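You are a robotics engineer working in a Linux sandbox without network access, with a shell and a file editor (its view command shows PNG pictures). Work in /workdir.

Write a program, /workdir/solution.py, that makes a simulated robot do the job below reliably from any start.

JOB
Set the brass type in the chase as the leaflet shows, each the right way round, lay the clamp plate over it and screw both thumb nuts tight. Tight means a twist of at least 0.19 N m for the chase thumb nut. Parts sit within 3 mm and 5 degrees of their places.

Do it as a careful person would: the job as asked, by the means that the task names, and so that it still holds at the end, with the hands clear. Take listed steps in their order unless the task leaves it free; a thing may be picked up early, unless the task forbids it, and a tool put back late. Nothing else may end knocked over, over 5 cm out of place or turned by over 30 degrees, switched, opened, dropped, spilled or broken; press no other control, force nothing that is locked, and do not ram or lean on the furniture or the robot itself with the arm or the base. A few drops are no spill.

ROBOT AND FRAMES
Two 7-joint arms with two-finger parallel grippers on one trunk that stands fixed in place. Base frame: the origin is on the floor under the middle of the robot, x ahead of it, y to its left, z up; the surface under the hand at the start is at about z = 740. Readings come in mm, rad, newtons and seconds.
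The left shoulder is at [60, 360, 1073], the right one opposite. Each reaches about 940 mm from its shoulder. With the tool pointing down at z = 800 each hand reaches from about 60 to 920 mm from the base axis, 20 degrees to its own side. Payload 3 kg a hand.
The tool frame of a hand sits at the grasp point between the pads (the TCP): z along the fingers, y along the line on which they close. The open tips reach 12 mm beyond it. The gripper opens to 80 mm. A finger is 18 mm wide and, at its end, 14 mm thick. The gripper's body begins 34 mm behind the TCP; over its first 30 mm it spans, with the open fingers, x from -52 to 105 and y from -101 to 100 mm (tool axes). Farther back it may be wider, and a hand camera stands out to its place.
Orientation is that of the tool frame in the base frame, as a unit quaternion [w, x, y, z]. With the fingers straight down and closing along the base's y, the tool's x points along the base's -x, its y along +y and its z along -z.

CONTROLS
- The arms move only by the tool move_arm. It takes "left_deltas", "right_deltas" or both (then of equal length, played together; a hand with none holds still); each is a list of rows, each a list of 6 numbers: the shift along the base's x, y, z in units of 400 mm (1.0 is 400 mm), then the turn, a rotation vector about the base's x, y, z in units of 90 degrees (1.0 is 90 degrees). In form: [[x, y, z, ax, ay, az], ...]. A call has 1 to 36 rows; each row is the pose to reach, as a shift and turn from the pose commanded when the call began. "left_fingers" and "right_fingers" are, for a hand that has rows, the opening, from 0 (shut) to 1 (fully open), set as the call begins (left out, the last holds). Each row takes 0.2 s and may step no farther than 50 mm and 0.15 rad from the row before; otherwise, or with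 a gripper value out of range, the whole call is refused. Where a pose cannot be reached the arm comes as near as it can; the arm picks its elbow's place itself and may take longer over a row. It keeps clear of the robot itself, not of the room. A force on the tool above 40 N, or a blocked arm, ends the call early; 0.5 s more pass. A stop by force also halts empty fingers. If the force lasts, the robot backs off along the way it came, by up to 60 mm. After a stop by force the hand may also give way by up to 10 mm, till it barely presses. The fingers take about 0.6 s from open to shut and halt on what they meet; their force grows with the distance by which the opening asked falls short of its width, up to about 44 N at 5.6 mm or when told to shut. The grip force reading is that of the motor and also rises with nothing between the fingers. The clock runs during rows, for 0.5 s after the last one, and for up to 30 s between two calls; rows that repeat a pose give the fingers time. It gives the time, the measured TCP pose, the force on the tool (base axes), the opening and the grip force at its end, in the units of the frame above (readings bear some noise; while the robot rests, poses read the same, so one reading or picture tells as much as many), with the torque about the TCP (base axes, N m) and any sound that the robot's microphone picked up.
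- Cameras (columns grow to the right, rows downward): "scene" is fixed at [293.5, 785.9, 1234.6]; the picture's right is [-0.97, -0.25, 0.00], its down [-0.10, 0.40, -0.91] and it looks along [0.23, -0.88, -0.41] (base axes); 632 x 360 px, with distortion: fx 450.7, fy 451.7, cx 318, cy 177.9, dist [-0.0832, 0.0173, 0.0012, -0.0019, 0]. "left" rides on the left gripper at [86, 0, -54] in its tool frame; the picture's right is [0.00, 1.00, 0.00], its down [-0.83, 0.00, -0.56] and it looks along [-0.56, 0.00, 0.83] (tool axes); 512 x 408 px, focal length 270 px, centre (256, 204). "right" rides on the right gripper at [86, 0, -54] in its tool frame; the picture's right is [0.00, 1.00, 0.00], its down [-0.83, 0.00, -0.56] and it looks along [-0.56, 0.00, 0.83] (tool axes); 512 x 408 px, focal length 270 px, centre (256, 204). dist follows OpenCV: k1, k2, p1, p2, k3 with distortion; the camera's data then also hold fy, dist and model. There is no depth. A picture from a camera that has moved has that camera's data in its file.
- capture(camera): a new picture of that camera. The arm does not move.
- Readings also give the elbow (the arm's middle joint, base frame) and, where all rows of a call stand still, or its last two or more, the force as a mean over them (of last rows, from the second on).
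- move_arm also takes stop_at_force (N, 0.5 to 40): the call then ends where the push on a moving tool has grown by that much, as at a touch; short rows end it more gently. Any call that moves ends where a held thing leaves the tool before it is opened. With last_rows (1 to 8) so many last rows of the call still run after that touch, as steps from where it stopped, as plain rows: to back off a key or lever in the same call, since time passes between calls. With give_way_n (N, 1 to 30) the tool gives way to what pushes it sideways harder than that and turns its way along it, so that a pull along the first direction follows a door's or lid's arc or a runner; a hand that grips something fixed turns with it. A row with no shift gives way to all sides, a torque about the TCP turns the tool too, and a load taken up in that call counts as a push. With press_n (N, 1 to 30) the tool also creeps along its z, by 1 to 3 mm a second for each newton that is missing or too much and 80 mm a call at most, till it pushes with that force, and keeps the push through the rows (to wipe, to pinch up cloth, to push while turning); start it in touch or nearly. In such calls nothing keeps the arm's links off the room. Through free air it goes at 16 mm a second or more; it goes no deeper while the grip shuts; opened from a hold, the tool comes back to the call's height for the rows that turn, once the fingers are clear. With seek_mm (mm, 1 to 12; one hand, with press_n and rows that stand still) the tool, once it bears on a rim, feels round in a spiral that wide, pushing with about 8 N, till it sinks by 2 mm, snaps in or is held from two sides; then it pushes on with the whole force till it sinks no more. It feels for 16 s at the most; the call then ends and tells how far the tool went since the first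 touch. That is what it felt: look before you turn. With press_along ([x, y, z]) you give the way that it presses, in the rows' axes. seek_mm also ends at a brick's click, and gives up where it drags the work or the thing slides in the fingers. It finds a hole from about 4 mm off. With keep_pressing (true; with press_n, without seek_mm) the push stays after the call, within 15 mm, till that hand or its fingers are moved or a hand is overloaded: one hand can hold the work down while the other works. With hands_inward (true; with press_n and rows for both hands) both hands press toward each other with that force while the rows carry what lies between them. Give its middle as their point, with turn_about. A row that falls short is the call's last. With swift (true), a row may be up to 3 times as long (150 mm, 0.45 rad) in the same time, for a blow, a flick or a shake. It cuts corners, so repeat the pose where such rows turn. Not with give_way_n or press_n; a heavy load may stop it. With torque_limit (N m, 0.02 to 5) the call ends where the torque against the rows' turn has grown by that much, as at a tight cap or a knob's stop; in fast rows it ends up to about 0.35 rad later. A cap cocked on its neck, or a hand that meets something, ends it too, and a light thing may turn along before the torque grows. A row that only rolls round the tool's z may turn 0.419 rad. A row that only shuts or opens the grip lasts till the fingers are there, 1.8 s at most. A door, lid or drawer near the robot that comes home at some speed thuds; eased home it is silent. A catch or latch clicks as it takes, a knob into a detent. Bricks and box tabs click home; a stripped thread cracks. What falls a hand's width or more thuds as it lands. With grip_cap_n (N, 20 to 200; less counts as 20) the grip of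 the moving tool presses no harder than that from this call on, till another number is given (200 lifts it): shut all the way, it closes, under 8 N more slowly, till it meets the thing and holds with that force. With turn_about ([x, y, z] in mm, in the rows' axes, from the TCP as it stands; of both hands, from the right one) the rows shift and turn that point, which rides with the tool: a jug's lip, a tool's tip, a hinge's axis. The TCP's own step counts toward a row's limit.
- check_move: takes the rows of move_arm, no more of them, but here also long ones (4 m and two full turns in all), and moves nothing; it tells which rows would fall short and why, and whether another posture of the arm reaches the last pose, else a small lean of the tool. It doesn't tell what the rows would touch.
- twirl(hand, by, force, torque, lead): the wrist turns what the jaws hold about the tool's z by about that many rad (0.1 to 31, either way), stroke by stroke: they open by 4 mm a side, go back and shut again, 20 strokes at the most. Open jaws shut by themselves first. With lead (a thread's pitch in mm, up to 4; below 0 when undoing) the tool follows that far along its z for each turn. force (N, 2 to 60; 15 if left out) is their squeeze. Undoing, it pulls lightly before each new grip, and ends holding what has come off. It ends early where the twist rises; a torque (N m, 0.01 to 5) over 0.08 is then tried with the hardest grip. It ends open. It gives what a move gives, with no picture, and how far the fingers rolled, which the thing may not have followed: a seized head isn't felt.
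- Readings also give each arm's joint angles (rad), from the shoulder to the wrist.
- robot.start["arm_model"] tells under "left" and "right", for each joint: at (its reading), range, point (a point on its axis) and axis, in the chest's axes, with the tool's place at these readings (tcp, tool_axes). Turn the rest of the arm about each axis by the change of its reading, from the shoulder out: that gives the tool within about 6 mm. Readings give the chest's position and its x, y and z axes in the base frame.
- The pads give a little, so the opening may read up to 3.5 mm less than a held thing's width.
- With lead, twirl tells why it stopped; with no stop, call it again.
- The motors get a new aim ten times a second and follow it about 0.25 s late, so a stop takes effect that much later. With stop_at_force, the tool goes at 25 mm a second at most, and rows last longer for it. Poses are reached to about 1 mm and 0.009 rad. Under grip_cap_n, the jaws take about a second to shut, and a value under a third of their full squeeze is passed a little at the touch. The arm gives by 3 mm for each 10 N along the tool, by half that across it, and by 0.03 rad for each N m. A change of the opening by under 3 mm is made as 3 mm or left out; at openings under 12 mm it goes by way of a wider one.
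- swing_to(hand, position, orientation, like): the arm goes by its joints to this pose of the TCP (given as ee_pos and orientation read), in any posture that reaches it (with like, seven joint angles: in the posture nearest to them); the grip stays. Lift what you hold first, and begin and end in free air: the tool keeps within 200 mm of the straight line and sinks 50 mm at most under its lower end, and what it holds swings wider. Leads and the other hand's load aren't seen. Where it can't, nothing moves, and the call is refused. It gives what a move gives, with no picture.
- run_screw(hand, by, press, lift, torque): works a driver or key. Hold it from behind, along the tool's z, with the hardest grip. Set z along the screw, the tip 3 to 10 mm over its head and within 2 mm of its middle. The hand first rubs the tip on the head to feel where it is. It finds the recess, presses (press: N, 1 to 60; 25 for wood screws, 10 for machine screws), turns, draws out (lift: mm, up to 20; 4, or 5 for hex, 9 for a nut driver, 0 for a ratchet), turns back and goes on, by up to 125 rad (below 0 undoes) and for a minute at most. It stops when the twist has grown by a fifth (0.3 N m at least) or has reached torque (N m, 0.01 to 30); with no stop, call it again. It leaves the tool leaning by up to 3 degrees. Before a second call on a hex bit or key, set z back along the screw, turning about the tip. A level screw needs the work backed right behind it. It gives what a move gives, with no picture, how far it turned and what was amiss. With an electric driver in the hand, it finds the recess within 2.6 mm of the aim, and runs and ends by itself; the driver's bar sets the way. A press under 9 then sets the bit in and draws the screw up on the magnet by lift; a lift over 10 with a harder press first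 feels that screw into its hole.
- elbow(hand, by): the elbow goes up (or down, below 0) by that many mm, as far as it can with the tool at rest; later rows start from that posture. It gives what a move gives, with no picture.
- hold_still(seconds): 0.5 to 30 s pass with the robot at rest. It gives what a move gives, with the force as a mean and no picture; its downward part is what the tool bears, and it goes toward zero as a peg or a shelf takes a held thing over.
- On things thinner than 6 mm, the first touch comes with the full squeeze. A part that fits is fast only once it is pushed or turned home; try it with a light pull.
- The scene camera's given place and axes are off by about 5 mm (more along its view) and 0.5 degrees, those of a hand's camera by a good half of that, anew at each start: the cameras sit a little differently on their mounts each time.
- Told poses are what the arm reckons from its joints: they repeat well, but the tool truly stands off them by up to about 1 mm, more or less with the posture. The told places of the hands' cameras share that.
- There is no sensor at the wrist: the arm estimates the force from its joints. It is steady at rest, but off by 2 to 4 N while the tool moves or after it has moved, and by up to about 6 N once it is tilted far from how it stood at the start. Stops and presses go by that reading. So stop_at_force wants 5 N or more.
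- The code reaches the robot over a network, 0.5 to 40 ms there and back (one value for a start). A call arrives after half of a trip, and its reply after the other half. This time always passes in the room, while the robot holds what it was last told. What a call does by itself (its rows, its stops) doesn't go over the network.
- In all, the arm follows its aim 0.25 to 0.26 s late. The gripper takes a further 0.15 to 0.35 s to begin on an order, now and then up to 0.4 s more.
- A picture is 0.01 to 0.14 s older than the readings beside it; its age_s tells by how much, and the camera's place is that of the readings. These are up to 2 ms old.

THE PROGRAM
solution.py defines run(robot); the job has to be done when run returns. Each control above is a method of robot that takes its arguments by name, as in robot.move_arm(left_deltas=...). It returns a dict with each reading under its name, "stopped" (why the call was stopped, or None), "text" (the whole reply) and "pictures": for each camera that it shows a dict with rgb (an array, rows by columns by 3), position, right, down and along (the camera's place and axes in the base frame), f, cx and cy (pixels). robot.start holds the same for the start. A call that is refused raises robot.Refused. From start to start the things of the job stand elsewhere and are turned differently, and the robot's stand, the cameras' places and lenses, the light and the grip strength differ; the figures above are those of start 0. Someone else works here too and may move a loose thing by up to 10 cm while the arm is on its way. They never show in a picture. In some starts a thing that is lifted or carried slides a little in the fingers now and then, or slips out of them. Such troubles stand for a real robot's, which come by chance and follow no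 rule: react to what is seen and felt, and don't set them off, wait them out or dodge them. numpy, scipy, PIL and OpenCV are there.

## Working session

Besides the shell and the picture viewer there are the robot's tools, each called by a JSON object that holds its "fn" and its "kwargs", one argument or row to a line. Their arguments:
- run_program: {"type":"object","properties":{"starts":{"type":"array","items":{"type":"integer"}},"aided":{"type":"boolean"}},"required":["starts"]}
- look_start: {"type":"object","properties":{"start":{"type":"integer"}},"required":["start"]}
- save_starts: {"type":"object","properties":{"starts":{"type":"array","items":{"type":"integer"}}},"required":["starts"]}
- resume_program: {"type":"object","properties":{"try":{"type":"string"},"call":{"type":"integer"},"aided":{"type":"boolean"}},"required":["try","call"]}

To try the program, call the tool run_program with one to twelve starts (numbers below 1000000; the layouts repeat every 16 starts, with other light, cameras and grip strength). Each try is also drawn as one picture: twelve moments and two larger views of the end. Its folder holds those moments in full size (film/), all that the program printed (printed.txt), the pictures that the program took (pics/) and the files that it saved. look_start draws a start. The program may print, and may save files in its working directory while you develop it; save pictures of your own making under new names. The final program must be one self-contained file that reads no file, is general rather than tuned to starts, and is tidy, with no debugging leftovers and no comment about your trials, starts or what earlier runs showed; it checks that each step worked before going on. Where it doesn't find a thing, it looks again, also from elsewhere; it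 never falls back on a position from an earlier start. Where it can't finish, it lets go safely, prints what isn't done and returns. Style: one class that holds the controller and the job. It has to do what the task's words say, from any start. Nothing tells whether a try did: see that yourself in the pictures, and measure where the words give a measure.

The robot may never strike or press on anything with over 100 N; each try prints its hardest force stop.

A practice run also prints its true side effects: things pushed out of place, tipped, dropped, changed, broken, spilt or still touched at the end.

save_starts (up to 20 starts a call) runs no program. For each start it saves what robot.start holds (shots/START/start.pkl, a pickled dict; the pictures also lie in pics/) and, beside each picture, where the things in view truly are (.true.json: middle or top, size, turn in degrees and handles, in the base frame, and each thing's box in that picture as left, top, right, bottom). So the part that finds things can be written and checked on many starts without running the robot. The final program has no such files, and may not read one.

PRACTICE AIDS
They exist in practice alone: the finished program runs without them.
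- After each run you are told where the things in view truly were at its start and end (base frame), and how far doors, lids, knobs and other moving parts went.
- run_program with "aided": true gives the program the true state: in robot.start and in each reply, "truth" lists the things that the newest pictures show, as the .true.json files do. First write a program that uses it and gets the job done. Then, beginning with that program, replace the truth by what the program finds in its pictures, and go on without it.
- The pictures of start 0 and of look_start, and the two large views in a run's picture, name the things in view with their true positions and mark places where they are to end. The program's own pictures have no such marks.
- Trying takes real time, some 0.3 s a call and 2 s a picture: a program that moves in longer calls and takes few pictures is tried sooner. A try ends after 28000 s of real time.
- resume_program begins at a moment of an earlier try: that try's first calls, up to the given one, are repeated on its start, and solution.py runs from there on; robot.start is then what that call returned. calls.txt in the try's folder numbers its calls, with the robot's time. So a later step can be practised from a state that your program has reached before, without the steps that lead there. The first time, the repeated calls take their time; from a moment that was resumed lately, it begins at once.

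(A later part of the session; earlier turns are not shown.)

```bash
cd /workdir; wc -l src/*; head -120 runs/014_start1/log.txt | cut -c1-200
```

```text
   63 src/a_head.py
  430 src/b_vision.py
  651 src/c_job.py
   73 src/d_debug.py
 1217 total
[0 c0 right] survey
[0 c1 right] park
   c3 elbow None () (right hand out of reach, approached as far as the arm can: row 1)
[4 c4 left] park
   c6 elbow None () (left hand out of reach, approached as far as the arm can: row 1)
[15 c12 left] park
   c14 elbow None () (left hand out of reach, approached as far as the arm can: row 1)
[27 c20 right] calibrate_hand
      -> 4 [-2.71, 2.14, -0.75, -0.19, -0.39, 0.27] [589.75, 99.08, 740.99, 0.0, -0.0, -89.95]
[42 c32 right] park
   c35 elbow None () (right hand out of reach, approached as far as the arm can: row 1)
[51 c35 left] calibrate_hand
      -> 5 [-1.57, 0.71, -1.61, -0.33, 0.21, -0.17] [589.91, 99.93, 739.58, 0.0, -0.0, -89.97]
       chase [589.91, 99.93, 739.58, 0.0, -0.0, -89.97] 1.00
       leaflet [838.72, 67.3, 740.52, -0.0, -0.0, -99.23] 0.92
       sprig [587.1, -244.23, 739.58, 0.0, -0.0, -53.55] 0.92977357
       nut 1 [616.42, -116.26, 739.58, 0.0, -0.0, 0.0] 0.99
       N [549.59, -81.11, 740.99, -0.0, -0.0, -93.48] 0.925005
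       nut 2 [618.81, -51.32, 739.58, 0.0, -0.0, 0.0] 0.99
       A [616.55, 259.51, 739.58, 0.0, 0.0, 53.32] 0.9371422
       S [550.43, 280.12, 739.58, 0.0, 0.0, -76.38] 0.94027936
       T [540.53, 386.28, 739.58, -0.0, 0.0, -70.62] 0.95177484
       tea [744.31, 397.72, 739.58, 0.0, 0.0, 116.55] 0.8864783
       plate [709.9, 140.84, 757.63, 0.0, 0.0, 89.97] 1.00
       rest [709.9, 140.84, 739.58, 0.0, 0.0, 89.97] None
       E [337.33, -57.24, 740.99, -0.0, 0.0, 94.98] 0.91249245
[69 c50 left] set_type sprig
[69 c50 left] park
   c53 elbow None () (left hand out of reach, approached as far as the arm can: row 1)
[97 c54 right] pick sprig {cost=2.00 plain=True width=22 opening=35 tool=[-2.0, -0.0, 20.5, -180.0, 0.0, 0.0] spin=[0.0, 0.0, 0.0, 0.0, 0.0, 0.0]}
      fit view18 sprig 0.9302145 d [0.36, -0.1, 1.08, 0.0, 0.0, -0.53] at [586.03, -245.47, 740.66, 0.0, -0.0, -54.08]
      fit view19 sprig 0.9127907 d [0.22, 0.18, 0.37, 0.0, 0.0, 0.08] at [586.31, -245.55, 741.02, 0.0, -0.0, -54.0]
      fit view20 sprig 0.87971324 d [0.22, -0.1, 0.29, 0.21, 0.87, -0.12] at [586.19, -246.13, 756.53, 0.6, 0.71, -54.12]
      in_hand [-2.58, 0.08, 20.65] [2.27, 0.1, 20.69, 179.94, 0.03, 1.37] w 21.60
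      fit view21 sprig 0.90191025 d [0.07, -0.01, 0.09, 0.02, 0.04, -0.15] at [589.33, 60.2, 784.84, -0.21, 0.23, -89.84]
      in_hand [-2.66, 0.08, 20.56] [2.34, 0.1, 20.6, 179.96, 0.26, 1.43] w 21.60
      fit view21 chase 0.98 d [-0.1, -0.28, -0.27, 0.0, 0.0, -0.01] at [589.47, 99.17, 740.73, 0.0, -0.0, -89.96]
[113 c66 right] bring [39.4, 0.0, 10.0, 0.0, 0.0, 0.0] 24.50 (step 5.00)
      -> False [39.23, 0.95, 24.43, 0.04, -0.15, 0.12] (-0.10 -0.10 -2.10)
      fit view22 sprig 0.90856624 d [-0.11, 0.02, -0.09, 0.07, -0.0, -0.01] at [590.33, 59.7, 764.96, -0.02, -0.21, -89.85]
      in_hand [-2.55, 0.09, 20.65] [2.22, 0.08, 20.68, -179.96, -0.28, -1.42] w 21.60
      fit view22 chase 0.96 d [0.33, 0.12, 0.12, -0.0, -0.0, 0.09] at [589.59, 98.85, 740.85, 0.0, -0.0, -89.87]
[115 c68 right] bring [39.4, 0.0, 10.0, 0.0, 0.0, 0.0] 20.50
      -> False [40.15, -0.26, 20.11, 0.12, -0.15, 0.02] (-0.10 -0.40 -2.80)
[116 c69 right] bring [39.4, 0.0, 10.0, 0.0, 0.0, 0.0] 18.00
      -> False [38.84, 0.63, 18.1, 0.12, 0.18, -0.31] (0.90 -0.90 -2.20)
[118 c70 right] bring [39.4, 0.0, 10.0, 0.0, 0.0, 0.0] 8.00 (step 2.00)
      -> False [39.41, 0.41, 10.5, -0.29, 0.26, 0.18] (-1.60 0.10 3.30)
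[120 c71 right] bring [41.4, 0.0, 10.0, 0.0, 0.0, 0.0] 10.80 (step 1.00)
      -> False [41.05, -0.37, 10.61, 0.12, -0.15, -0.31] (-0.60 2.20 3.20)
[121 c72 right] release
[124 c75 right] inspect sprig view23 [41.4, 0.0, 10.0, 0.0, 0.0, 0.0]
      fit view23 chase 0.95 d [-0.19, 0.07, 0.14, -0.0, -0.0, -0.04] at [589.66, 99.03, 740.99, 0.0, -0.0, -89.91]
      fit view23 sprig 0.948549 d [1.12, 0.48, 1.63, 0.5, 0.2, -0.13] at [589.46, 57.26, 752.62, 0.55, -0.23, -90.04]
      -> True [41.77, -0.27, 11.63, 0.5, 0.2, -0.13]
[124 c75 right] set_type T
[124 c75 right] park
   c77 elbow None () (right hand out of reach, approached as far as the arm can: row 1)
[129 c78 left] pick T {cost=2.00 plain=True width=22 opening=35 tool=[-2.0, 0.0, 20.5, 0.0, 180.0, 0.0] spin=[0.0, 0.0, 0.0, 0.0, 0.0, 0.0]}
      fit view24 T 0.9580799 d [0.32, 0.06, -0.51, -0.0, 0.0, 0.12] at [539.99, 385.75, 739.07, -0.0, 0.0, -70.51]
      fit view25 T 0.95335186 d [-0.65, 0.28, 0.52, -0.0, -0.0, -0.03] at [540.28, 385.75, 739.59, -0.0, 0.0, -70.54]
      fit view26 T 0.9539612 d [-0.33, 0.02, -0.02, 0.07, -0.42, -0.09] at [540.78, 385.89, 754.26, -0.2, -0.41, -70.63]
      in_hand [-1.53, -0.03, 20.15] [-1.75, 0.02, 20.13, 0.39, 179.36, 0.08] w 21.60
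      fit view27 T 0.9511236 d [0.41, -0.02, -0.19, -0.06, -0.21, 0.0] at [589.77, 82.47, 783.41, 0.0, -0.33, -89.91]
      in_hand [-1.86, -0.03, 20.35] [-2.17, -0.0, 20.32, 0.39, 179.14, 0.18] w 21.60
      fit view27 chase 0.96 d [0.04, 0.04, -0.43, -0.0, -0.0, -0.04] at [589.95, 99.89, 739.15, 0.0, -0.0, -90.02]
[145 c90 left] bring [17.17, 0.0, 10.0, 0.0, 0.0, 0.0] 24.50 (step 5.00)
      -> False [17.42, -0.6, 24.76, -0.44, -0.21, 0.11] (-0.10 1.00 -0.50)
      fit view28 T 0.90773183 d [0.61, -0.03, -0.2, -0.07, -0.61, 0.04] at [589.14, 81.68, 763.89, -1.04, -0.24, -89.87]
      in_hand [-2.25, -0.02, 20.57] [-2.77, -0.03, 20.51, 0.44, 178.53, 0.29] w 21.60
      fit view28 chase 0.97 d [0.08, -0.22, 0.19, 0.0, 0.0, -0.0] at [589.73, 99.81, 739.34, 0.0, -0.0, -90.02]
[146 c92 left] bring [17.17, 0.0, 10.0, 0.0, 0.0, 0.0] 20.50
      -> False [16.85, 0.23, 20.5, 0.06, 0.23, 0.14] (-0.40 -0.50 -0.70)
[148 c93 left] bring [17.17, 0.0, 10.0, 0.0, 0.0, 0.0] 18.00
      -> False [16.92, 0.2, 18.32, 0.05, -0.25, -0.34] (-0.40 -0.40 -0.90)
[149 c94 left] bring [17.17, 0.0, 10.0, 0.0, 0.0, 0.0] 8.00 (step 2.00)
      -> False [17.48, 0.45, 10.11, 0.14, 0.15, 0.14] (1.10 1.00 2.90)
[151 c95 left] bring [18.8, 0.0, 10.0, 0.0, 0.0, 0.0] 10.41 (step 1.00)
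      -> False [18.68, 0.46, 10.21, 0.14, 0.15, 0.14] (0.70 1.60 3.00)
[152 c96 left] release
[156 c99 left] inspect T view29 [18.8, 0.0, 10.0, 0.0, 0.0, 0.0]
      fit view29 chase 0.95 d [0.09, -0.13, -0.03, 0.0, -0.0, 0.01] at [589.6, 99.72, 739.31, -0.0, -0.0, -90.01]
      fit view29 T 0.9567966 d [-0.86, -0.33, 0.82, -0.94, 0.25, -0.43] at [589.27, 82.52, 750.13, -0.54, 0.94, -90.43]
      -> True [17.19, -0.33, 10.82, -0.94, 0.25, -0.43]
[156 c99 left] set_type E
[156 c99 left] park
   c101 elbow None () (left hand out of reach, approached as far as the arm can: row 1)
[161 c101 right] stopover E {hand=right grasp={cost=2.00 plain=True width=22 opening=35 tool=[-2.0, 0.0, 20.5, 0.0, 180.0, 0.0] spin=[0.0, 0.0, 0.0, 0.0, 0.0, 0.0]} direct=False tool=[337.51, -59.23, 
      -> stopover [470.0, 30.0, 740.99, 0.0, 0.0, 0.0]
[161 c102 right] pick E {cost=2.00 plain=True width=22 opening=35 tool=[-2.0, 0.0, 20.5, 0.0, 180.0, 0.0] spin=[0.0, 0.0, 0.0, 0.0, 0.0, 0.0]}
      fit view30 E 0.95284504 d [-0.08, 0.04, 0.17, 0.0, 0.0, 0.15] at [337.3, -57.32, 741.16, -0.0, -0.0, 95.13]
      fit view31 E 0.9442142 d [0.39, 0.07, -0.34, -0.0, -0.0, -0.08] at [337.2, -56.94, 740.83, 0.0, -0.0, 95.05]
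      fit view32 E 0.89960754 d [-0.08, -0.05, 0.02, -0.06, -0.14, 0.0] at [337.12, -56.83, 755.96, 0.07, -0.16, 95.05]
      in_hand [-1.54, -0.09, 20.18] [-1.58, -0.05, 20.18, -0.73, 179.87, 0.6] w 21.60
[173 c112 right] put_down [470.0, 30.0, 740.99, 0.0, 0.0, 0.0]
      fit view33 E 0.95523155 d [-0.01, 0.01, 0.05, -0.04, -0.1, -0.05] at [469.78, 29.65, 755.74, -0.19, 0.01, -0.06]
      in_hand [-1.49, -0.12, 20.14] [-1.57, -0.05, 20.14, -0.81, 179.77, 0.66] w 21.60
[180 c116 right] release
[183 c118 right] park
   c120 elbow None () (right hand out of reach, approached as far as the arm can: row 1)
[188 c121 left] pick E {cost=2.00 plain=True width=22 opening=35 tool=[-2.0, 0.0, 20.5, 0.0, 180.0, 0.0] spin=[0.0, 0.0, 0.0, 0.0, 0.0, 0.0]}
      fit view34 E 0.96173376 d [0.38, 0.18, -0.89, -0.0, -0.0, 0.41] at [471.13, 31.68, 740.09, -0.0, -0.0, 0.41]
      fit view35 E 0.9574261 d [0.81, 0.13, -0.44, -0.0, 0.0, -0.31] at [471.19, 31.81, 739.65, -0.0, -0.0, 0.1]
      fit view36 E 0.9513137 d [-0.17, -0.2, 0.26, -0.12, -0.18, 0.12] at [471.6, 31.81, 755.19, -0.23, -0.18, 0.22]
      in_hand [-2.45, -0.0, 20.04] [-2.56, -0.2, 20.03, 0.17, 179.7, 0.91] w 21.60
      fit view37 E 0.9251384 d [-0.18, 0.01, 0.11, 0.03, 0.05, -0.06] at [589.69, 103.03, 783.04, 0.14, 0.11, -90.12]
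      in_hand [-2.29, 0.0, 19.93] [-2.38, -0.19, 19.92, 0.07, 179.75, 0.86] w 21.60
      fit view37 chase 0.98 d [-0.27, 0.0, -0.01, -0.0, 0.0, -0.06] at [589.6, 99.99, 739.3, 0.0, -0.0, -90.06]
[204 c133 left] bring [-2.91, 0.0, 10.0, 0.0, 0.0, 0.0] 24.50 (step 5.00)
      -> False [-3.34, -0.61, 24.64, 0.02, 0.16, -0.05] (0.10 -0.50 1.10)
      fit view38 E 0.9359515 d [0.18, 0.04, -0.11, 0.08, -0.01, -0.29] at [589.27, 102.92, 763.76, 0.19, 0.04, -90.41]
      in_hand [-2.47, -0.02, 20.04] [-2.56, -0.15, 20.03, -0.38, 179.74, 0.74] w 21.60
      fit view38 chase 0.98 d [0.06, 0.2, -0.08, 0.0, -0.0, 0.05] at [589.8, 99.93, 739.22, 0.0, -0.0, -90.02]
[206 c135 left] bring [-2.91, 0.0, 10.0, 0.0, 0.0, 0.0] 20.50
      -> False [-3.02, 0.9, 20.46, 0.1, -0.34, 0.17] (-0.50 -0.90 1.00)
[207 c136 left] bring [-2.91, 0.0, 10.0, 0.0, 0.0, 0.0] 18.00
      -> False [-2.89, -0.43, 18.34, 0.1, 0.14, -0.39] (0.10 -1.00 0.00)
[208 c137 left] bring [-2.91, 0.0, 10.0, 0.0, 0.0, 0.0] 8.00 (step 2.00)
   c138 move_arm stopped in row 7 (left hand): the force on the tool changed by as much as was asked; the commanded pose now lies on the row's line, as far along as the tool got (stopped in row 7 (lef
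      -> True [-2.79, -0.43, 10.44, -0.23, 0.14, -0.07] (-0.20 -0.40 1.50)
```

```bash
cd /workdir; cat src/a_head.py | cut -c1-220; cat src/b_vision.py
```

```text
"""Set the brass type in the chase, lay the clamp plate over it and screw both thumb nuts tight.

Lengths are in mm, angles in rad, and poses are 4 x 4 matrices. A part's frame lies in the middle
of its underside, with x along the row of type, y away from the chase's red stripe and z up.
"""
from itertools import product
from types import SimpleNamespace

import cv2
import numpy as np
from numpy.linalg import inv, norm
from scipy.spatial.transform import Rotation

# The parts. ROW is the leaflet's order, from the chase's +x end on, with every face upright.
ROW = ("sprig", "T", "E", "A", "tea")
WIDTH = {"sprig": 25.8, "T": 18.8, "E": 16.8, "A": 20.8, "tea": 23.8, "N": 22.4, "S": 15.0}
FACE = 23.1  # height of a piece of type
FLOOR, WALL, POCKET = 10.0, 14.5, 54.6  # the chase's pocket: floor, top of its wall, half length
SEAT, STUD, STUD_TIP = 15.8, 78.0, 29.0  # underside of the clamped plate; place and top of a stud
LEAD = 1.0  # of the studs' thread
TIGHT = 0.19  # N m
TABLE = 740.0  # roughly; each hand measures it on the chase

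# The faces of the type as seen from above: outlines in tenths of a mm, parted by ";".
GLYPHS = {
    "sprig": """
        -110,72 -111,69 -75,22 -7,14 -5,-24 -8,-26 -36,6 -107,18 -112,17 -112,14 -76,-34 -8,-41 -6,-44
        -6,-89 -4,-92 6,-91 7,-67 10,-64 73,-58 77,-56 112,-13 112,-8 107,-6 41,-16 33,-19 8,-47 7,-13
        10,-10 77,-2 109,39 112,47 70,43 36,37 11,8 8,7 8,36 23,57 24,65 5,92 -4,91 -24,65 -24,60 -6,37
        -7,30 -10,31 -37,62""",
    "T": """
        -72,93 -75,87 -78,31 -74,27 -68,27 -63,30 -54,54 -40,72 -22,78 -18,78 -16,74 -16,-67 -23,-76
        -48,-80 -52,-85 -50,-91 -46,-94 50,-93 52,-88 50,-80 24,-76 19,-73 16,-67 16,75 18,78 24,78
        42,72 54,56 64,30 74,27 78,31 74,91 70,94""",
    "E": """
        -54,92 -58,42 -54,38 -46,38 -40,59 -29,74 -8,80 14,80 16,78 17,11 15,8 -4,7 -11,10 -20,18 -24,40
        -33,40 -36,35 -34,-38 -30,-40 -25,-38 -21,-22 -12,-8 0,-6 15,-6 17,-10 16,-64 13,-76 8,-79
        -11,-80 -30,-76 -40,-70 -48,-58 -56,-29 -66,-27 -68,-37 -64,-92 66,-92 68,-89 66,-82 47,-76
        42,-66 41,22 43,70 50,78 66,81 68,84 68,91 31,94""",
    "A": """
        6,43 12,35 28,-10 28,-14 24,-16 -11,-16 -15,-13 ; -6,93 -13,80 -65,-68 -72,-77 -86,-80 -89,-85
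        -88,-91 -84,-94 -18,-94 -14,-90 -14,-82 -17,-80 -30,-77 -34,-71 -33,-61 -22,-34 -18,-31 31,-31
        36,-34 40,-45 43,-65 38,-74 21,-81 20,-91 24,-93 85,-93 89,-88 88,-80 72,-74 59,-57 6,89 2,94""",
    "tea": """
        16,7 20,8 38,-6 29,-8 18,-6 15,-2 ; -14,6 -14,-2 -18,-6 -37,-7 -42,-4 -22,9 -18,10 ; 98,71 92,75
        58,75 54,80 54,90 49,94 28,92 25,88 25,78 22,75 -19,75 -22,78 -23,89 -26,93 -48,94 -52,90 -53,78
        -56,75 -94,74 -98,70 -98,55 -95,50 -56,50 -53,46 -50,34 -41,30 -54,20 -97,5 -104,0 -103,-6
        -92,-19 -88,-21 -76,-20 -70,-31 -54,-34 -57,-38 -86,-63 -90,-68 -88,-76 -75,-86 -68,-85 -50,-68
        -23,-48 -21,-44 -22,-34 -19,-33 -14,-38 -15,-78 -10,-87 0,-93 31,-94 36,-87 40,-74 36,-70 19,-68
        15,-64 15,-36 21,-32 26,-34 28,-45 36,-56 62,-80 72,-86 80,-86 86,-82 94,-74 92,-66 66,-46
        58,-34 62,-32 72,-32 78,-21 88,-22 93,-20 102,-9 103,-2 97,3 56,18 45,26 42,30 54,34 54,44 58,49
        90,48 98,50 100,56""",
    "N": """
        -95,91 -95,81 -77,78 -66,70 -66,-88 -64,-92 -50,-93 -43,-84 49,68 53,64 52,-67 44,-75 21,-78
        18,-81 18,-88 23,-92 95,-89 96,-82 94,-78 72,-74 68,-70 66,-64 66,66 68,72 74,78 94,80 96,84
        94,92 29,92 -49,-35 -53,-32 -53,65 -51,72 -46,77 -27,80 -25,84 -25,90 -29,94 -86,93""",
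    "S": """
        -50,92 -52,89 -52,44 -49,33 -42,33 -38,35 -30,59 -22,70 -2,79 12,79 22,74 29,64 30,49 27,39
        19,29 0,19 -34,5 -52,-12 -60,-32 -58,-58 -52,-72 -38,-86 -16,-94 12,-93 37,-84 42,-85 49,-93
        56,-92 60,-88 59,-28 55,-23 50,-23 44,-26 42,-42 36,-58 26,-70 14,-77 -8,-79 -16,-76 -26,-67
        -32,-54 -30,-39 -22,-27 -6,-16 30,-1 38,4 48,17 56,37 55,56 50,71 39,84 30,90 18,94 -8,93 -30,84
        -36,85 -42,92""",
}


# ---------------------------------------------------------------------------------- geometry

def pose(xyz=(0, 0, 0), turn=(0, 0, 0)):
    T = np.eye(4)
    T[:3, :3] = Rotation.from_rotvec(turn).as_matrix()
    T[:3, 3] = xyz
    return T


def flat(x=0.0, y=0.0, z=0.0, yaw=0.0):
    return pose((x, y, z), (0, 0, yaw))


def upright(x=0.0, y=0.0, z=0.0, yaw=0.0, pitch=0.0):
    """A tool pose with the fingers down; a pitch above 0 swings them away from the camera."""
    return flat(x, y, z, yaw) @ pose(turn=(0, np.pi - pitch, 0))


def raised(T, by):
    return flat(z=by) @ T


def yaw_of(T):
    return np.arctan2(-T[0, 1], T[1, 1])


def tilt_of(T):
    return np.arccos(np.clip(T[2, 2], -1, 1))


def turn_of(T):
    return Rotation.from_matrix(T[:3, :3]).as_rotvec()


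def wrap(angle):
    return (angle + np.pi) % (2 * np.pi) - np.pi


def apart(A, B):
    return norm(A[:2, 3] - B[:2, 3])


def carry(T, points):
    return np.asarray(points, float) @ T[:3, :3].T + T[:3, 3]


def corners(box):
    return np.array(list(product(box[0:2], box[2:4], box[4:6])), float)


def grid(x0, x1, y0, y1, step, z=0.0):
    x, y = np.meshgrid(np.linspace(x0, x1, round((x1 - x0) / step) + 1),
                       np.linspace(y0, y1, round((y1 - y0) / step) + 1))
    return np.stack([x, y, np.full_like(x, z)], -1)


def fingers(opening):
    """The two fingers as boxes (x0, x1, y0, y1, z0, z1) in the tool frame."""
    w = opening / 2
    return [(-9, 9, w, w + 14, -9, 12), (-11, 11, w + 2, w + 28, -34, -9),
            (-9, 9, -w - 14, -w, -9, 12), (-11, 11, -w - 28, -w - 2, -34, -9)]


PALM = [(-52, 105, -101, 101, -64, -34), (-70, 125, -105, 105, -220, -64)]
MOUNT = np.array([[0, -0.8268, -0.5625, 86.0], [1, 0, 0, 0], [0, -0.5625, 0.8268, -54.3],
                  [0, 0, 0, 1]])  # a hand camera (right, down, along) in the tool frame
SHEET = pose((0, 0, 19.3), (np.radians(62), 0, 0))  # the leaflet's page, from its long red stripe
PAGE = (-310, 110, -18, 280, -2, 0)

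BOXES = {kind: [(-w / 2, w / 2, -15, 15, 0, 5.5), (-w / 2, w / 2, -11, 11, 5.5, FACE)]
         for kind, w in WIDTH.items()}
BOXES["nut"] = [(-12, 12, -12, 12, 0, 11)]
BOXES["plate"] = [(-96, 96, -24, 24, 0, 6)]
BOXES["rest"] = [(-70, 70, -30, 30, 0, 8), (-70, -58, -30, 30, 0, 18), (58, 70, -30, 30, 0, 18)]
BOXES["chase"] = [(-110, 110, -45, 45, 0, FLOOR), (-60, 60, -21, 21, 0, WALL),
                  (-90, 90, -16, 16, 0, 15.5), (75, 81, -3, 3, 0, STUD_TIP),
                  (-81, -75, -3, 3, 0, STUD_TIP)]
TOPS = {kind: np.vstack([grid(*box[:4], 4, box[5]).reshape(-1, 3) for box in boxes])
        for kind, boxes in BOXES.items()}
TOPS["leaflet"] = carry(SHEET, grid(*PAGE[:4], 8).reshape(-1, 3))


def gap(tool, boxes, points):
    """The least distance from boxes that ride on the tool to any of the points."""
    local = carry(inv(tool), points[norm(points - tool[:3, 3], axis=1) < 300])
    return min(norm(np.maximum(np.maximum(box[0::2] - local, local - box[1::2]), 0), axis=1)
               .min(initial=100.0) for box in boxes)


# ------------------------------------------------------------------------------- edge models
# An edge is a row: point (3), direction (3), way out of its face (3), change of colour that way
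# (3), whether the wall below must be seen (1) or hidden (-1), and the radius of its rounding.

DARKER, LESS_RED, LESS_BRASS = (-0.33, -0.34, -0.33), (-1, 0.7, 0.3), (-0.3, -0.3, 1)
LESS_GREY, LESS_BRIGHT = (-0.5, 0, -0.5), (-0.8, -0.2, 0)


def rim(x0, x1, y0, y1, z, change, wall=0, hollow=False, radius=0.0):
    rows = []
    ends = np.array([(x0, y0, z), (x1, y0, z), (x1, y1, z), (x0, y1, z)], float)
    ends = ends[::-1] if hollow else ends
    for a, b in zip(ends, np.roll(ends, -1, 0)):
        length = norm(b - a)
        d = (b - a) / length
        for s in np.linspace(1.5, length - 1.5, int(np.clip(length, 6, 20 + length / 3))):
            rows.append([*(a + s * d), *d, d[1], -d[0], 0, *change, wall, radius])
    return np.array(rows)


def ring(x, r, z, change, count, hollow=False):
    a = np.arange(count) * 2 * np.pi / count
    s = -1 if hollow else 1
    return np.array([[x + r * u, r * v, z, -s * v, s * u, 0, s * u, s * v, 0, *change, 0, 0]
                     for u, v in zip(np.cos(a), np.sin(a))])


def moved(T, edges):
    turned = (edges[:, 3:9].reshape(-1, 3) @ T[:3, :3].T).reshape(-1, 6)
    return np.hstack([carry(T, edges[:, :3]), turned, edges[:, 9:]])


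def outline(box):
    """The edges at which a brass box's side faces stand out against what lies behind."""
    sides = []
    for k in range(4):
        T = flat(yaw=k * np.pi / 2) @ pose(turn=(np.pi / 2, 0, 0))
        local = carry(inv(T), corners(box))
        (x0, y0, _), (x1, y1, z) = local.min(0), local.max(0)
        sides.append(moved(T, rim(x0, x1, y0, y1, z, LESS_BRASS, wall=-1)))
    return np.vstack(sides)


def foot_ring(r, count):
    """The lower edge of a round brass thing."""
    edges = ring(0, r, 0, LESS_BRASS, count)
    edges[:, 6:9] = 0, 0, -1
    return edges


EDGES = {kind: outline(BOXES[kind][0]) for kind in WIDTH}
EDGES["nut"] = np.vstack([ring(0, 12.8, 11, LESS_BRIGHT, 60), foot_ring(12.8, 60),
                          ring(0, 3.1, 11, LESS_BRIGHT, 20, hollow=True)])
EDGES["plate"] = np.vstack([rim(-96, 96, -24, 24, 6, LESS_GREY),
                            rim(-54.8, 54.8, -11.8, 11.8, 6, LESS_GREY, hollow=True)]
                           + [ring(x, 3.7, 6, LESS_GREY, 20, hollow=True) for x in (-STUD, STUD)])
EDGES["base"] = np.vstack([rim(-100.1, 100.1, -42.1, -33.9, 10.2, LESS_RED),
                           rim(-108.6, 108.6, -43.6, 43.6, 8.6, LESS_RED, wall=-1, radius=1.4)])
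EDGES["chase"] = np.vstack([EDGES["base"], rim(-60, 60, -21, 21, WALL, DARKER, wall=1),
                            rim(-POCKET, POCKET, -15.6, 15.6, WALL, DARKER, wall=1, hollow=True),
                            rim(66.1, 89.9, -15.9, 15.9, 15.5, DARKER, wall=1),
                            rim(-89.9, -66.1, -15.9, 15.9, 15.5, DARKER, wall=1)])
EDGES["leaflet"] = moved(SHEET, np.vstack([rim(*PAGE[:4], 0, LESS_BRIGHT),
                                           rim(-77.5, 77.5, -3.1, 3.1, 0, LESS_RED)]))


def draw_face(outlines):
    """A face as a picture of 12 pixels a mm."""
    image = np.zeros((289, 337), np.uint8)
    parts = [np.array([point.split(",") for point in part.split()], float) * 1.2 + (168, 144)
             for part in outlines.split(";")]
    cv2.fillPoly(image, [(part * 16).round().astype(np.int32) for part in parts], 255, shift=4)
    return image.astype(np.float32) / 255


FACES = {kind: draw_face(outlines) for kind, outlines in GLYPHS.items()}


# ------------------------------------------------------------------------------------ vision

def make_view(picture, opening, fix):
    """A hand camera's picture with its pose, even colours and masks of what is hidden in it."""
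    told = np.eye(4)
    told[:3, :3] = Rotation.from_matrix(
        np.array([picture["right"], picture["down"], picture["along"]]).T).as_matrix()
    told[:3, 3] = picture["position"]
    rgb = picture["rgb"].astype(np.float32)
    colours = rgb[::4, ::4].reshape(-1, 3)
    r, g, b = colours.T
    teal = (g > 1.18 * r) & (b > 1.08 * r) & (g > 30)
    if teal.sum() > 300:
        rgb *= np.float32([80, 115, 110]) / np.median(colours[teal], 0)
    view = SimpleNamespace(told=told, eye=told @ fix, rgb=rgb, f=picture["f"],
                           centre=np.array([picture["cx"], picture["cy"]]) - 0.5,
                           free=np.zeros(rgb.shape[:2], np.uint8))
    view.free[4:-4, 4:-4] = 1
    view = without(view, told @ inv(MOUNT), fingers(opening))
    view.past_fingers = view.free
    return view


def pixels(view, points):
    """Where points, given in the camera's frame, lie in the picture."""
    return points[..., :2] / np.maximum(points[..., 2:], 1.0) * view.f + view.centre


def sample(image, at, how=cv2.INTER_LINEAR):
    at = np.atleast_3d(at[None] if at.ndim == 2 else at).astype(np.float32)
    return cv2.remap(image, at[..., 0], at[..., 1], how)


def inside(mask, at):
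    return sample(mask, at, cv2.INTER_NEAREST).reshape(at.shape[:-1]) > 0


def in_sight(view, T):
    point = (inv(view.eye) @ T)[None, :3, 3]
    return point[0, 2] > 20 and inside(view.free, pixels(view, point))[0]


def flatten(view, image, T, points):
    """The picture as it falls on points of the frame T."""
    return sample(image, pixels(view, carry(inv(view.eye) @ T, points)))


def without(view, T, boxes, margin=1.0):
    """The view with these boxes of the frame T masked out."""
    view = SimpleNamespace(**{**vars(view), "free": view.free.copy()})
    for box in boxes:
        grown = corners(np.add(box, (-margin, margin) * 3))
        lines = np.linspace(grown[:, None], grown[None], 12).reshape(-1, 3)
        points = carry(inv(view.eye) @ T, lines)
        if (points[:, 2] > 15).any():
            at = pixels(view, points[points[:, 2] > 15]).round().astype(np.int32)
            cv2.fillConvexPoly(view.free, cv2.convexHull(at), 0)
    return view


def find_edges(view, M, edges, reach):
    """Seek the edges of a thing at M (camera frame) within reach pixels of where they are due.

    Gives a function that tells, for another M, by how many pixels each edge is missed, and the
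    number of edges that should be seen.
    """
    P = carry(M, edges[:, :3])
    along, out = edges[:, 3:6] @ M[:3, :3].T, edges[:, 6:9] @ M[:3, :3].T
    across = np.cross(along, P)
    across /= norm(across, axis=1, keepdims=True)
    across *= np.where((across * out).sum(1, keepdims=True) < 0, -1, 1)
    P += across * edges[:, 13:]
    back = -P / norm(P, axis=1, keepdims=True)
    wall, facing = edges[:, 12], (back * out).sum(1)
    due = ((P[:, 2] > 20) & ((back * np.cross(out, along)).sum(1) > 0.15)
           & np.where(wall > 0, facing > 0.25, (wall == 0) | (facing < -0.08))
           & inside(view.free, pixels(view, P)))
    if not due.any():
        return lambda M: np.zeros(0), 0
    P, normal = P[due], across[due, :2] / norm(across[due, :2], axis=1, keepdims=True)
    at, steps = pixels(view, P), np.arange(-reach - 1, reach + 1.01, 0.25)
    line = at[:, None] + normal[:, None] * steps[:, None]
    aside = normal[:, None, ::-1] * (0.8, -0.8)
    colours = sum(sample(view.rgb, line + k * aside, cv2.INTER_CUBIC) for k in (-1, 0, 1)) / 3
    profile = (colours * edges[due, None, 9:12]).sum(2)
    slope = profile[:, 6:] - profile[:, :-6]
    k = slope[:, 1:-1].argmax(1) + 1
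    a, b, c = (slope[np.arange(len(k)), k + i] for i in (-1, 0, 1))
    offset = steps[k + 3] + 0.125 * (a - c) / np.minimum(a - 2 * b + c, -1e-6)
    found = (b > 4) & (b >= a) & (b >= c)
    own, at, normal = carry(inv(M), P[found]), (at + normal * offset[:, None])[found], normal[found]
    return lambda M: ((pixels(view, carry(M, own)) - at) * normal).sum(1), int(due.sum())


def stencil(kind, points, blur):
    return sample(cv2.GaussianBlur(FACES[kind], (0, 0), blur * 12), points[..., :2] * 12 + (168, 144))


def compare_face(view, M, kind):
    """A function that tells, for poses near M (camera frame), how the picture differs from a face."""
    points = grid(-14, 14, -12, 12, 0.4, FACE)
    at = pixels(view, carry(M, [(0, 0, FACE), (1, 0, FACE), (0, 1, FACE)]))
    spread = grid(-3.2, 3.2, -3.2, 3.2, 0.4)[..., :2] @ (at[1:] - at[0])
    lens = np.exp(-(spread ** 2).sum(-1) / (2 * 0.9 ** 2)).astype(np.float32)
    sharp = stencil(kind, points, 0.15)
    due = ((cv2.GaussianBlur(sharp, (0, 0), 3) > 0.1) & (abs(points[..., 1]) < 10.6)
           & (abs(points[..., 0]) < WIDTH[kind] / 2 - 0.4))
    seen = due & inside(view.past_fingers, pixels(view, carry(M, points)))
    if seen.sum() < 0.6 * due.sum():
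        return lambda M: np.full(1, 2.0)
    points, wanted = points[seen], cv2.filter2D(sharp, -1, lens)[seen]
    red = np.ascontiguousarray(view.rgb[..., 0])

    def even(values):
        return (values - values.mean()) / (values.std() + 1e-3)

    return lambda M: even(sample(red, pixels(view, carry(M, points)), cv2.INTER_CUBIC)[0]) - even(wanted)


def solve(misfit, x, sigma, rounds=3):
    """Least squares that shrugs off misfits well over 1; sigma is the spread expected of x."""
    steps = np.diag(np.where(sigma > 0.24, 0.1, 0.002))
    for _ in range(rounds):
        r = misfit(x)
        J = np.stack([(misfit(x + d) - misfit(x - d)) / (2 * d.sum()) for d in steps], 1) * sigma
        w = 1 / (1 + r ** 2)
        x = x - sigma * np.linalg.solve(J.T @ (J * w[:, None]) + np.eye(len(x)),
                                        J.T @ (w * r) + x / sigma)
    return x


def fit(view, kind, T, sigma, reaches=(2, 1.5)):
    """Refine the pose T of a thing by its edges and its face; sigma: 3 shifts and 3 turns.

    Gives the pose and a score up to 1: how like the face it is, or the share of its edges seen.
    """
    sigma = np.array(sigma, float)
    loose = np.flatnonzero(sigma)
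    middle = flat(z=15 if kind in WIDTH else 5)
    before, after = inv(view.eye) @ T @ middle, inv(middle)

    def place(x):
        change = np.zeros(6)
        change[loose] = x
        return before @ pose(change[:3], change[3:]) @ after

    x = np.zeros(len(loose))
    if kind in WIDTH:
        face = compare_face(view, place(x), kind)
        x = solve(lambda x: face(place(x)) / 1.2, x, sigma[loose], rounds=5)
    for reach in reaches:
        edges, due = find_edges(view, place(x), EDGES[kind], reach)
        face = compare_face(view, place(x), kind) if kind in WIDTH else lambda M: np.zeros(0)

        def misfit(x):
            M = place(x)
            return np.concatenate([edges(M) / (reach / 3), face(M) / 1.2])

        x = solve(misfit, x, sigma[loose])
    M = place(x)
    if kind in WIDTH:
        return view.eye @ M, 1 - np.mean(face(M) ** 2) / 2
    return view.eye @ M, (abs(edges(M)) < 0.8).sum() / max(due, 30)


def calibrate(views, chase):
    """From views of the chase all round: how the camera sits on its mount, the chase, a score."""
    def place(x):
        C, fix = chase @ flat(*x[6:10]), pose(x[:3], x[3:6])
        return [inv(view.told @ fix @ pose(e[:3], e[3:])) @ C
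                for view, e in zip(views, x[10:].reshape(-1, 6))]

    sigma = np.array([2.5] * 3 + [0.006] * 3 + [5, 5, 5, 0.05]
                     + ([0.25] * 3 + [0.0007] * 3) * len(views))
    x = np.zeros(len(sigma))
    for reach in (14, 8, 4, 3, 2, 1.5):
        model = EDGES["base" if reach > 3 else "chase"]
        found = [find_edges(view, M, model, reach) for view, M in zip(views, place(x))]

        def misses(x):
            return np.concatenate([edges(M) for (edges, _), M in zip(found, place(x))])

        x = solve(lambda x: misses(x) / (reach / 3), x, sigma)
    score = (abs(misses(x)) < 0.8).sum() / max(sum(due for _, due in found), 100)
    return pose(x[:3], x[3:6]), chase @ flat(*x[6:10]), score


def make_template(kind):
    """What a thing's top looks like, as a picture, its mm per pixel and its height."""
    if kind in WIDTH:
        half = (WIDTH[kind] / 2 - 0.5) // 0.75 * 0.75
        return stencil(kind, grid(-half, half, -10.5, 10.5, 0.75), 0.7), 0.75, FACE
    if kind == "nut":
        r = norm(grid(-15, 15, -15, 15, 0.75), axis=2)
        return cv2.GaussianBlur(np.float32((r < 13) & (r > 3.1)), (0, 0), 1.2), 0.75, 11
    x, y, _ = np.moveaxis(abs(grid(-105, 105, -33, 33, 3)), 2, 0)
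    frame = (x < 96) & (y < 24) & ((x > 55) | (y > 12))
    return cv2.GaussianBlur(np.float32(frame), (0, 0), 0.8), 3, 6


TEMPLATES = {kind: make_template(kind) for kind in (*WIDTH, "nut", "plate")}


def match(view, kind, poses, reach):
    """The best place for a thing's top within reach mm of these poses, and its likeness."""
    template, step, top = TEMPLATES[kind]
    n = round(reach / step)
    y, x = (np.array(template.shape) // 2 + n) * step
    points = grid(-x, x, -y, y, step, top)
    image = view.rgb[..., ::2].min(2) if kind == "plate" else view.rgb[..., 0]
    image = np.where(view.past_fingers, image, np.float32(70))
    best = poses[0], -1.0
    for T in poses:
        scores = cv2.matchTemplate(flatten(view, image, T, points), template, cv2.TM_CCOEFF_NORMED)
        _, score, _, (i, j) = cv2.minMaxLoc(scores)
        if score > best[1]:
            best = T @ flat((i - n) * step, (j - n) * step), score
    return best


def all_round(T, step, span=360):
    return [T @ flat(yaw=yaw) for yaw in np.radians(np.arange(0, span, step))]


WORKSPACE = grid(200, 1100, -650, 650, 2)


def red_stripes(view, z, length):
    """Both poses, on the plane z, of each red stripe that has about this length there."""
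    r, g, b = np.moveaxis(view.rgb, 2, 0)
    red = np.float32((r > 1.9 * g) & (r > 1.9 * b) & (r > 50)) * view.free
    mask = np.uint8(flatten(view, red, flat(z=z), WORKSPACE) > 0.4)
    for contour in cv2.findContours(mask, cv2.RETR_EXTERNAL, cv2.CHAIN_APPROX_SIMPLE)[0]:
        middle, size, angle = cv2.minAreaRect(contour)
        if abs(2 * max(size) / length - 1) < 0.09 and 2 * min(size) < 25:
            x, y = WORKSPACE[0, 0, :2] + 2 * np.array(middle)
            yield from all_round(flat(x, y, z, np.radians(angle + 90 * (size[1] > size[0]))), 180)


def brass_spots(view, z):
    """The places on the plane z where something small and brassy is seen."""
    r, g, b = np.moveaxis(view.rgb, 2, 0)
    brass = np.clip((np.minimum(r, g) - b) / (g + 20), 0, 0.4) * view.free
    near = cv2.GaussianBlur(flatten(view, brass, flat(z=z), WORKSPACE), (0, 0), 3)
    peaks = ((near >= cv2.dilate(near, np.ones((9, 9), np.uint8))) & (near > 0.12)
             & (near > 1.5 * cv2.GaussianBlur(near, (0, 0), 9)))
    return WORKSPACE[peaks][:, :2]


def name_brass(view, T):
    """Which piece of type or nut stands near T: its kind, pose and score."""
    nut, likeness = match(view, "nut", [T], 10)
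    if likeness > 0.7:
        nut, score = fit(view, "nut", nut, (2, 2, 0, 0, 0, 0), (3, 2, 1.5))
        if score > 0.6:
            return "nut", nut, (likeness + score) / 2
    turns = all_round(T, 10)
    rough = sorted(((kind, *match(view, kind, turns, 9)) for kind in WIDTH), key=lambda m: -m[2])
    fitted = [(kind, *fit(view, kind, guess, (2, 2, 0, 0, 0, 0.15), (1.5,)))
              for kind, guess, _ in rough[:3]]
    return max(fitted, key=lambda f: f[2])
```

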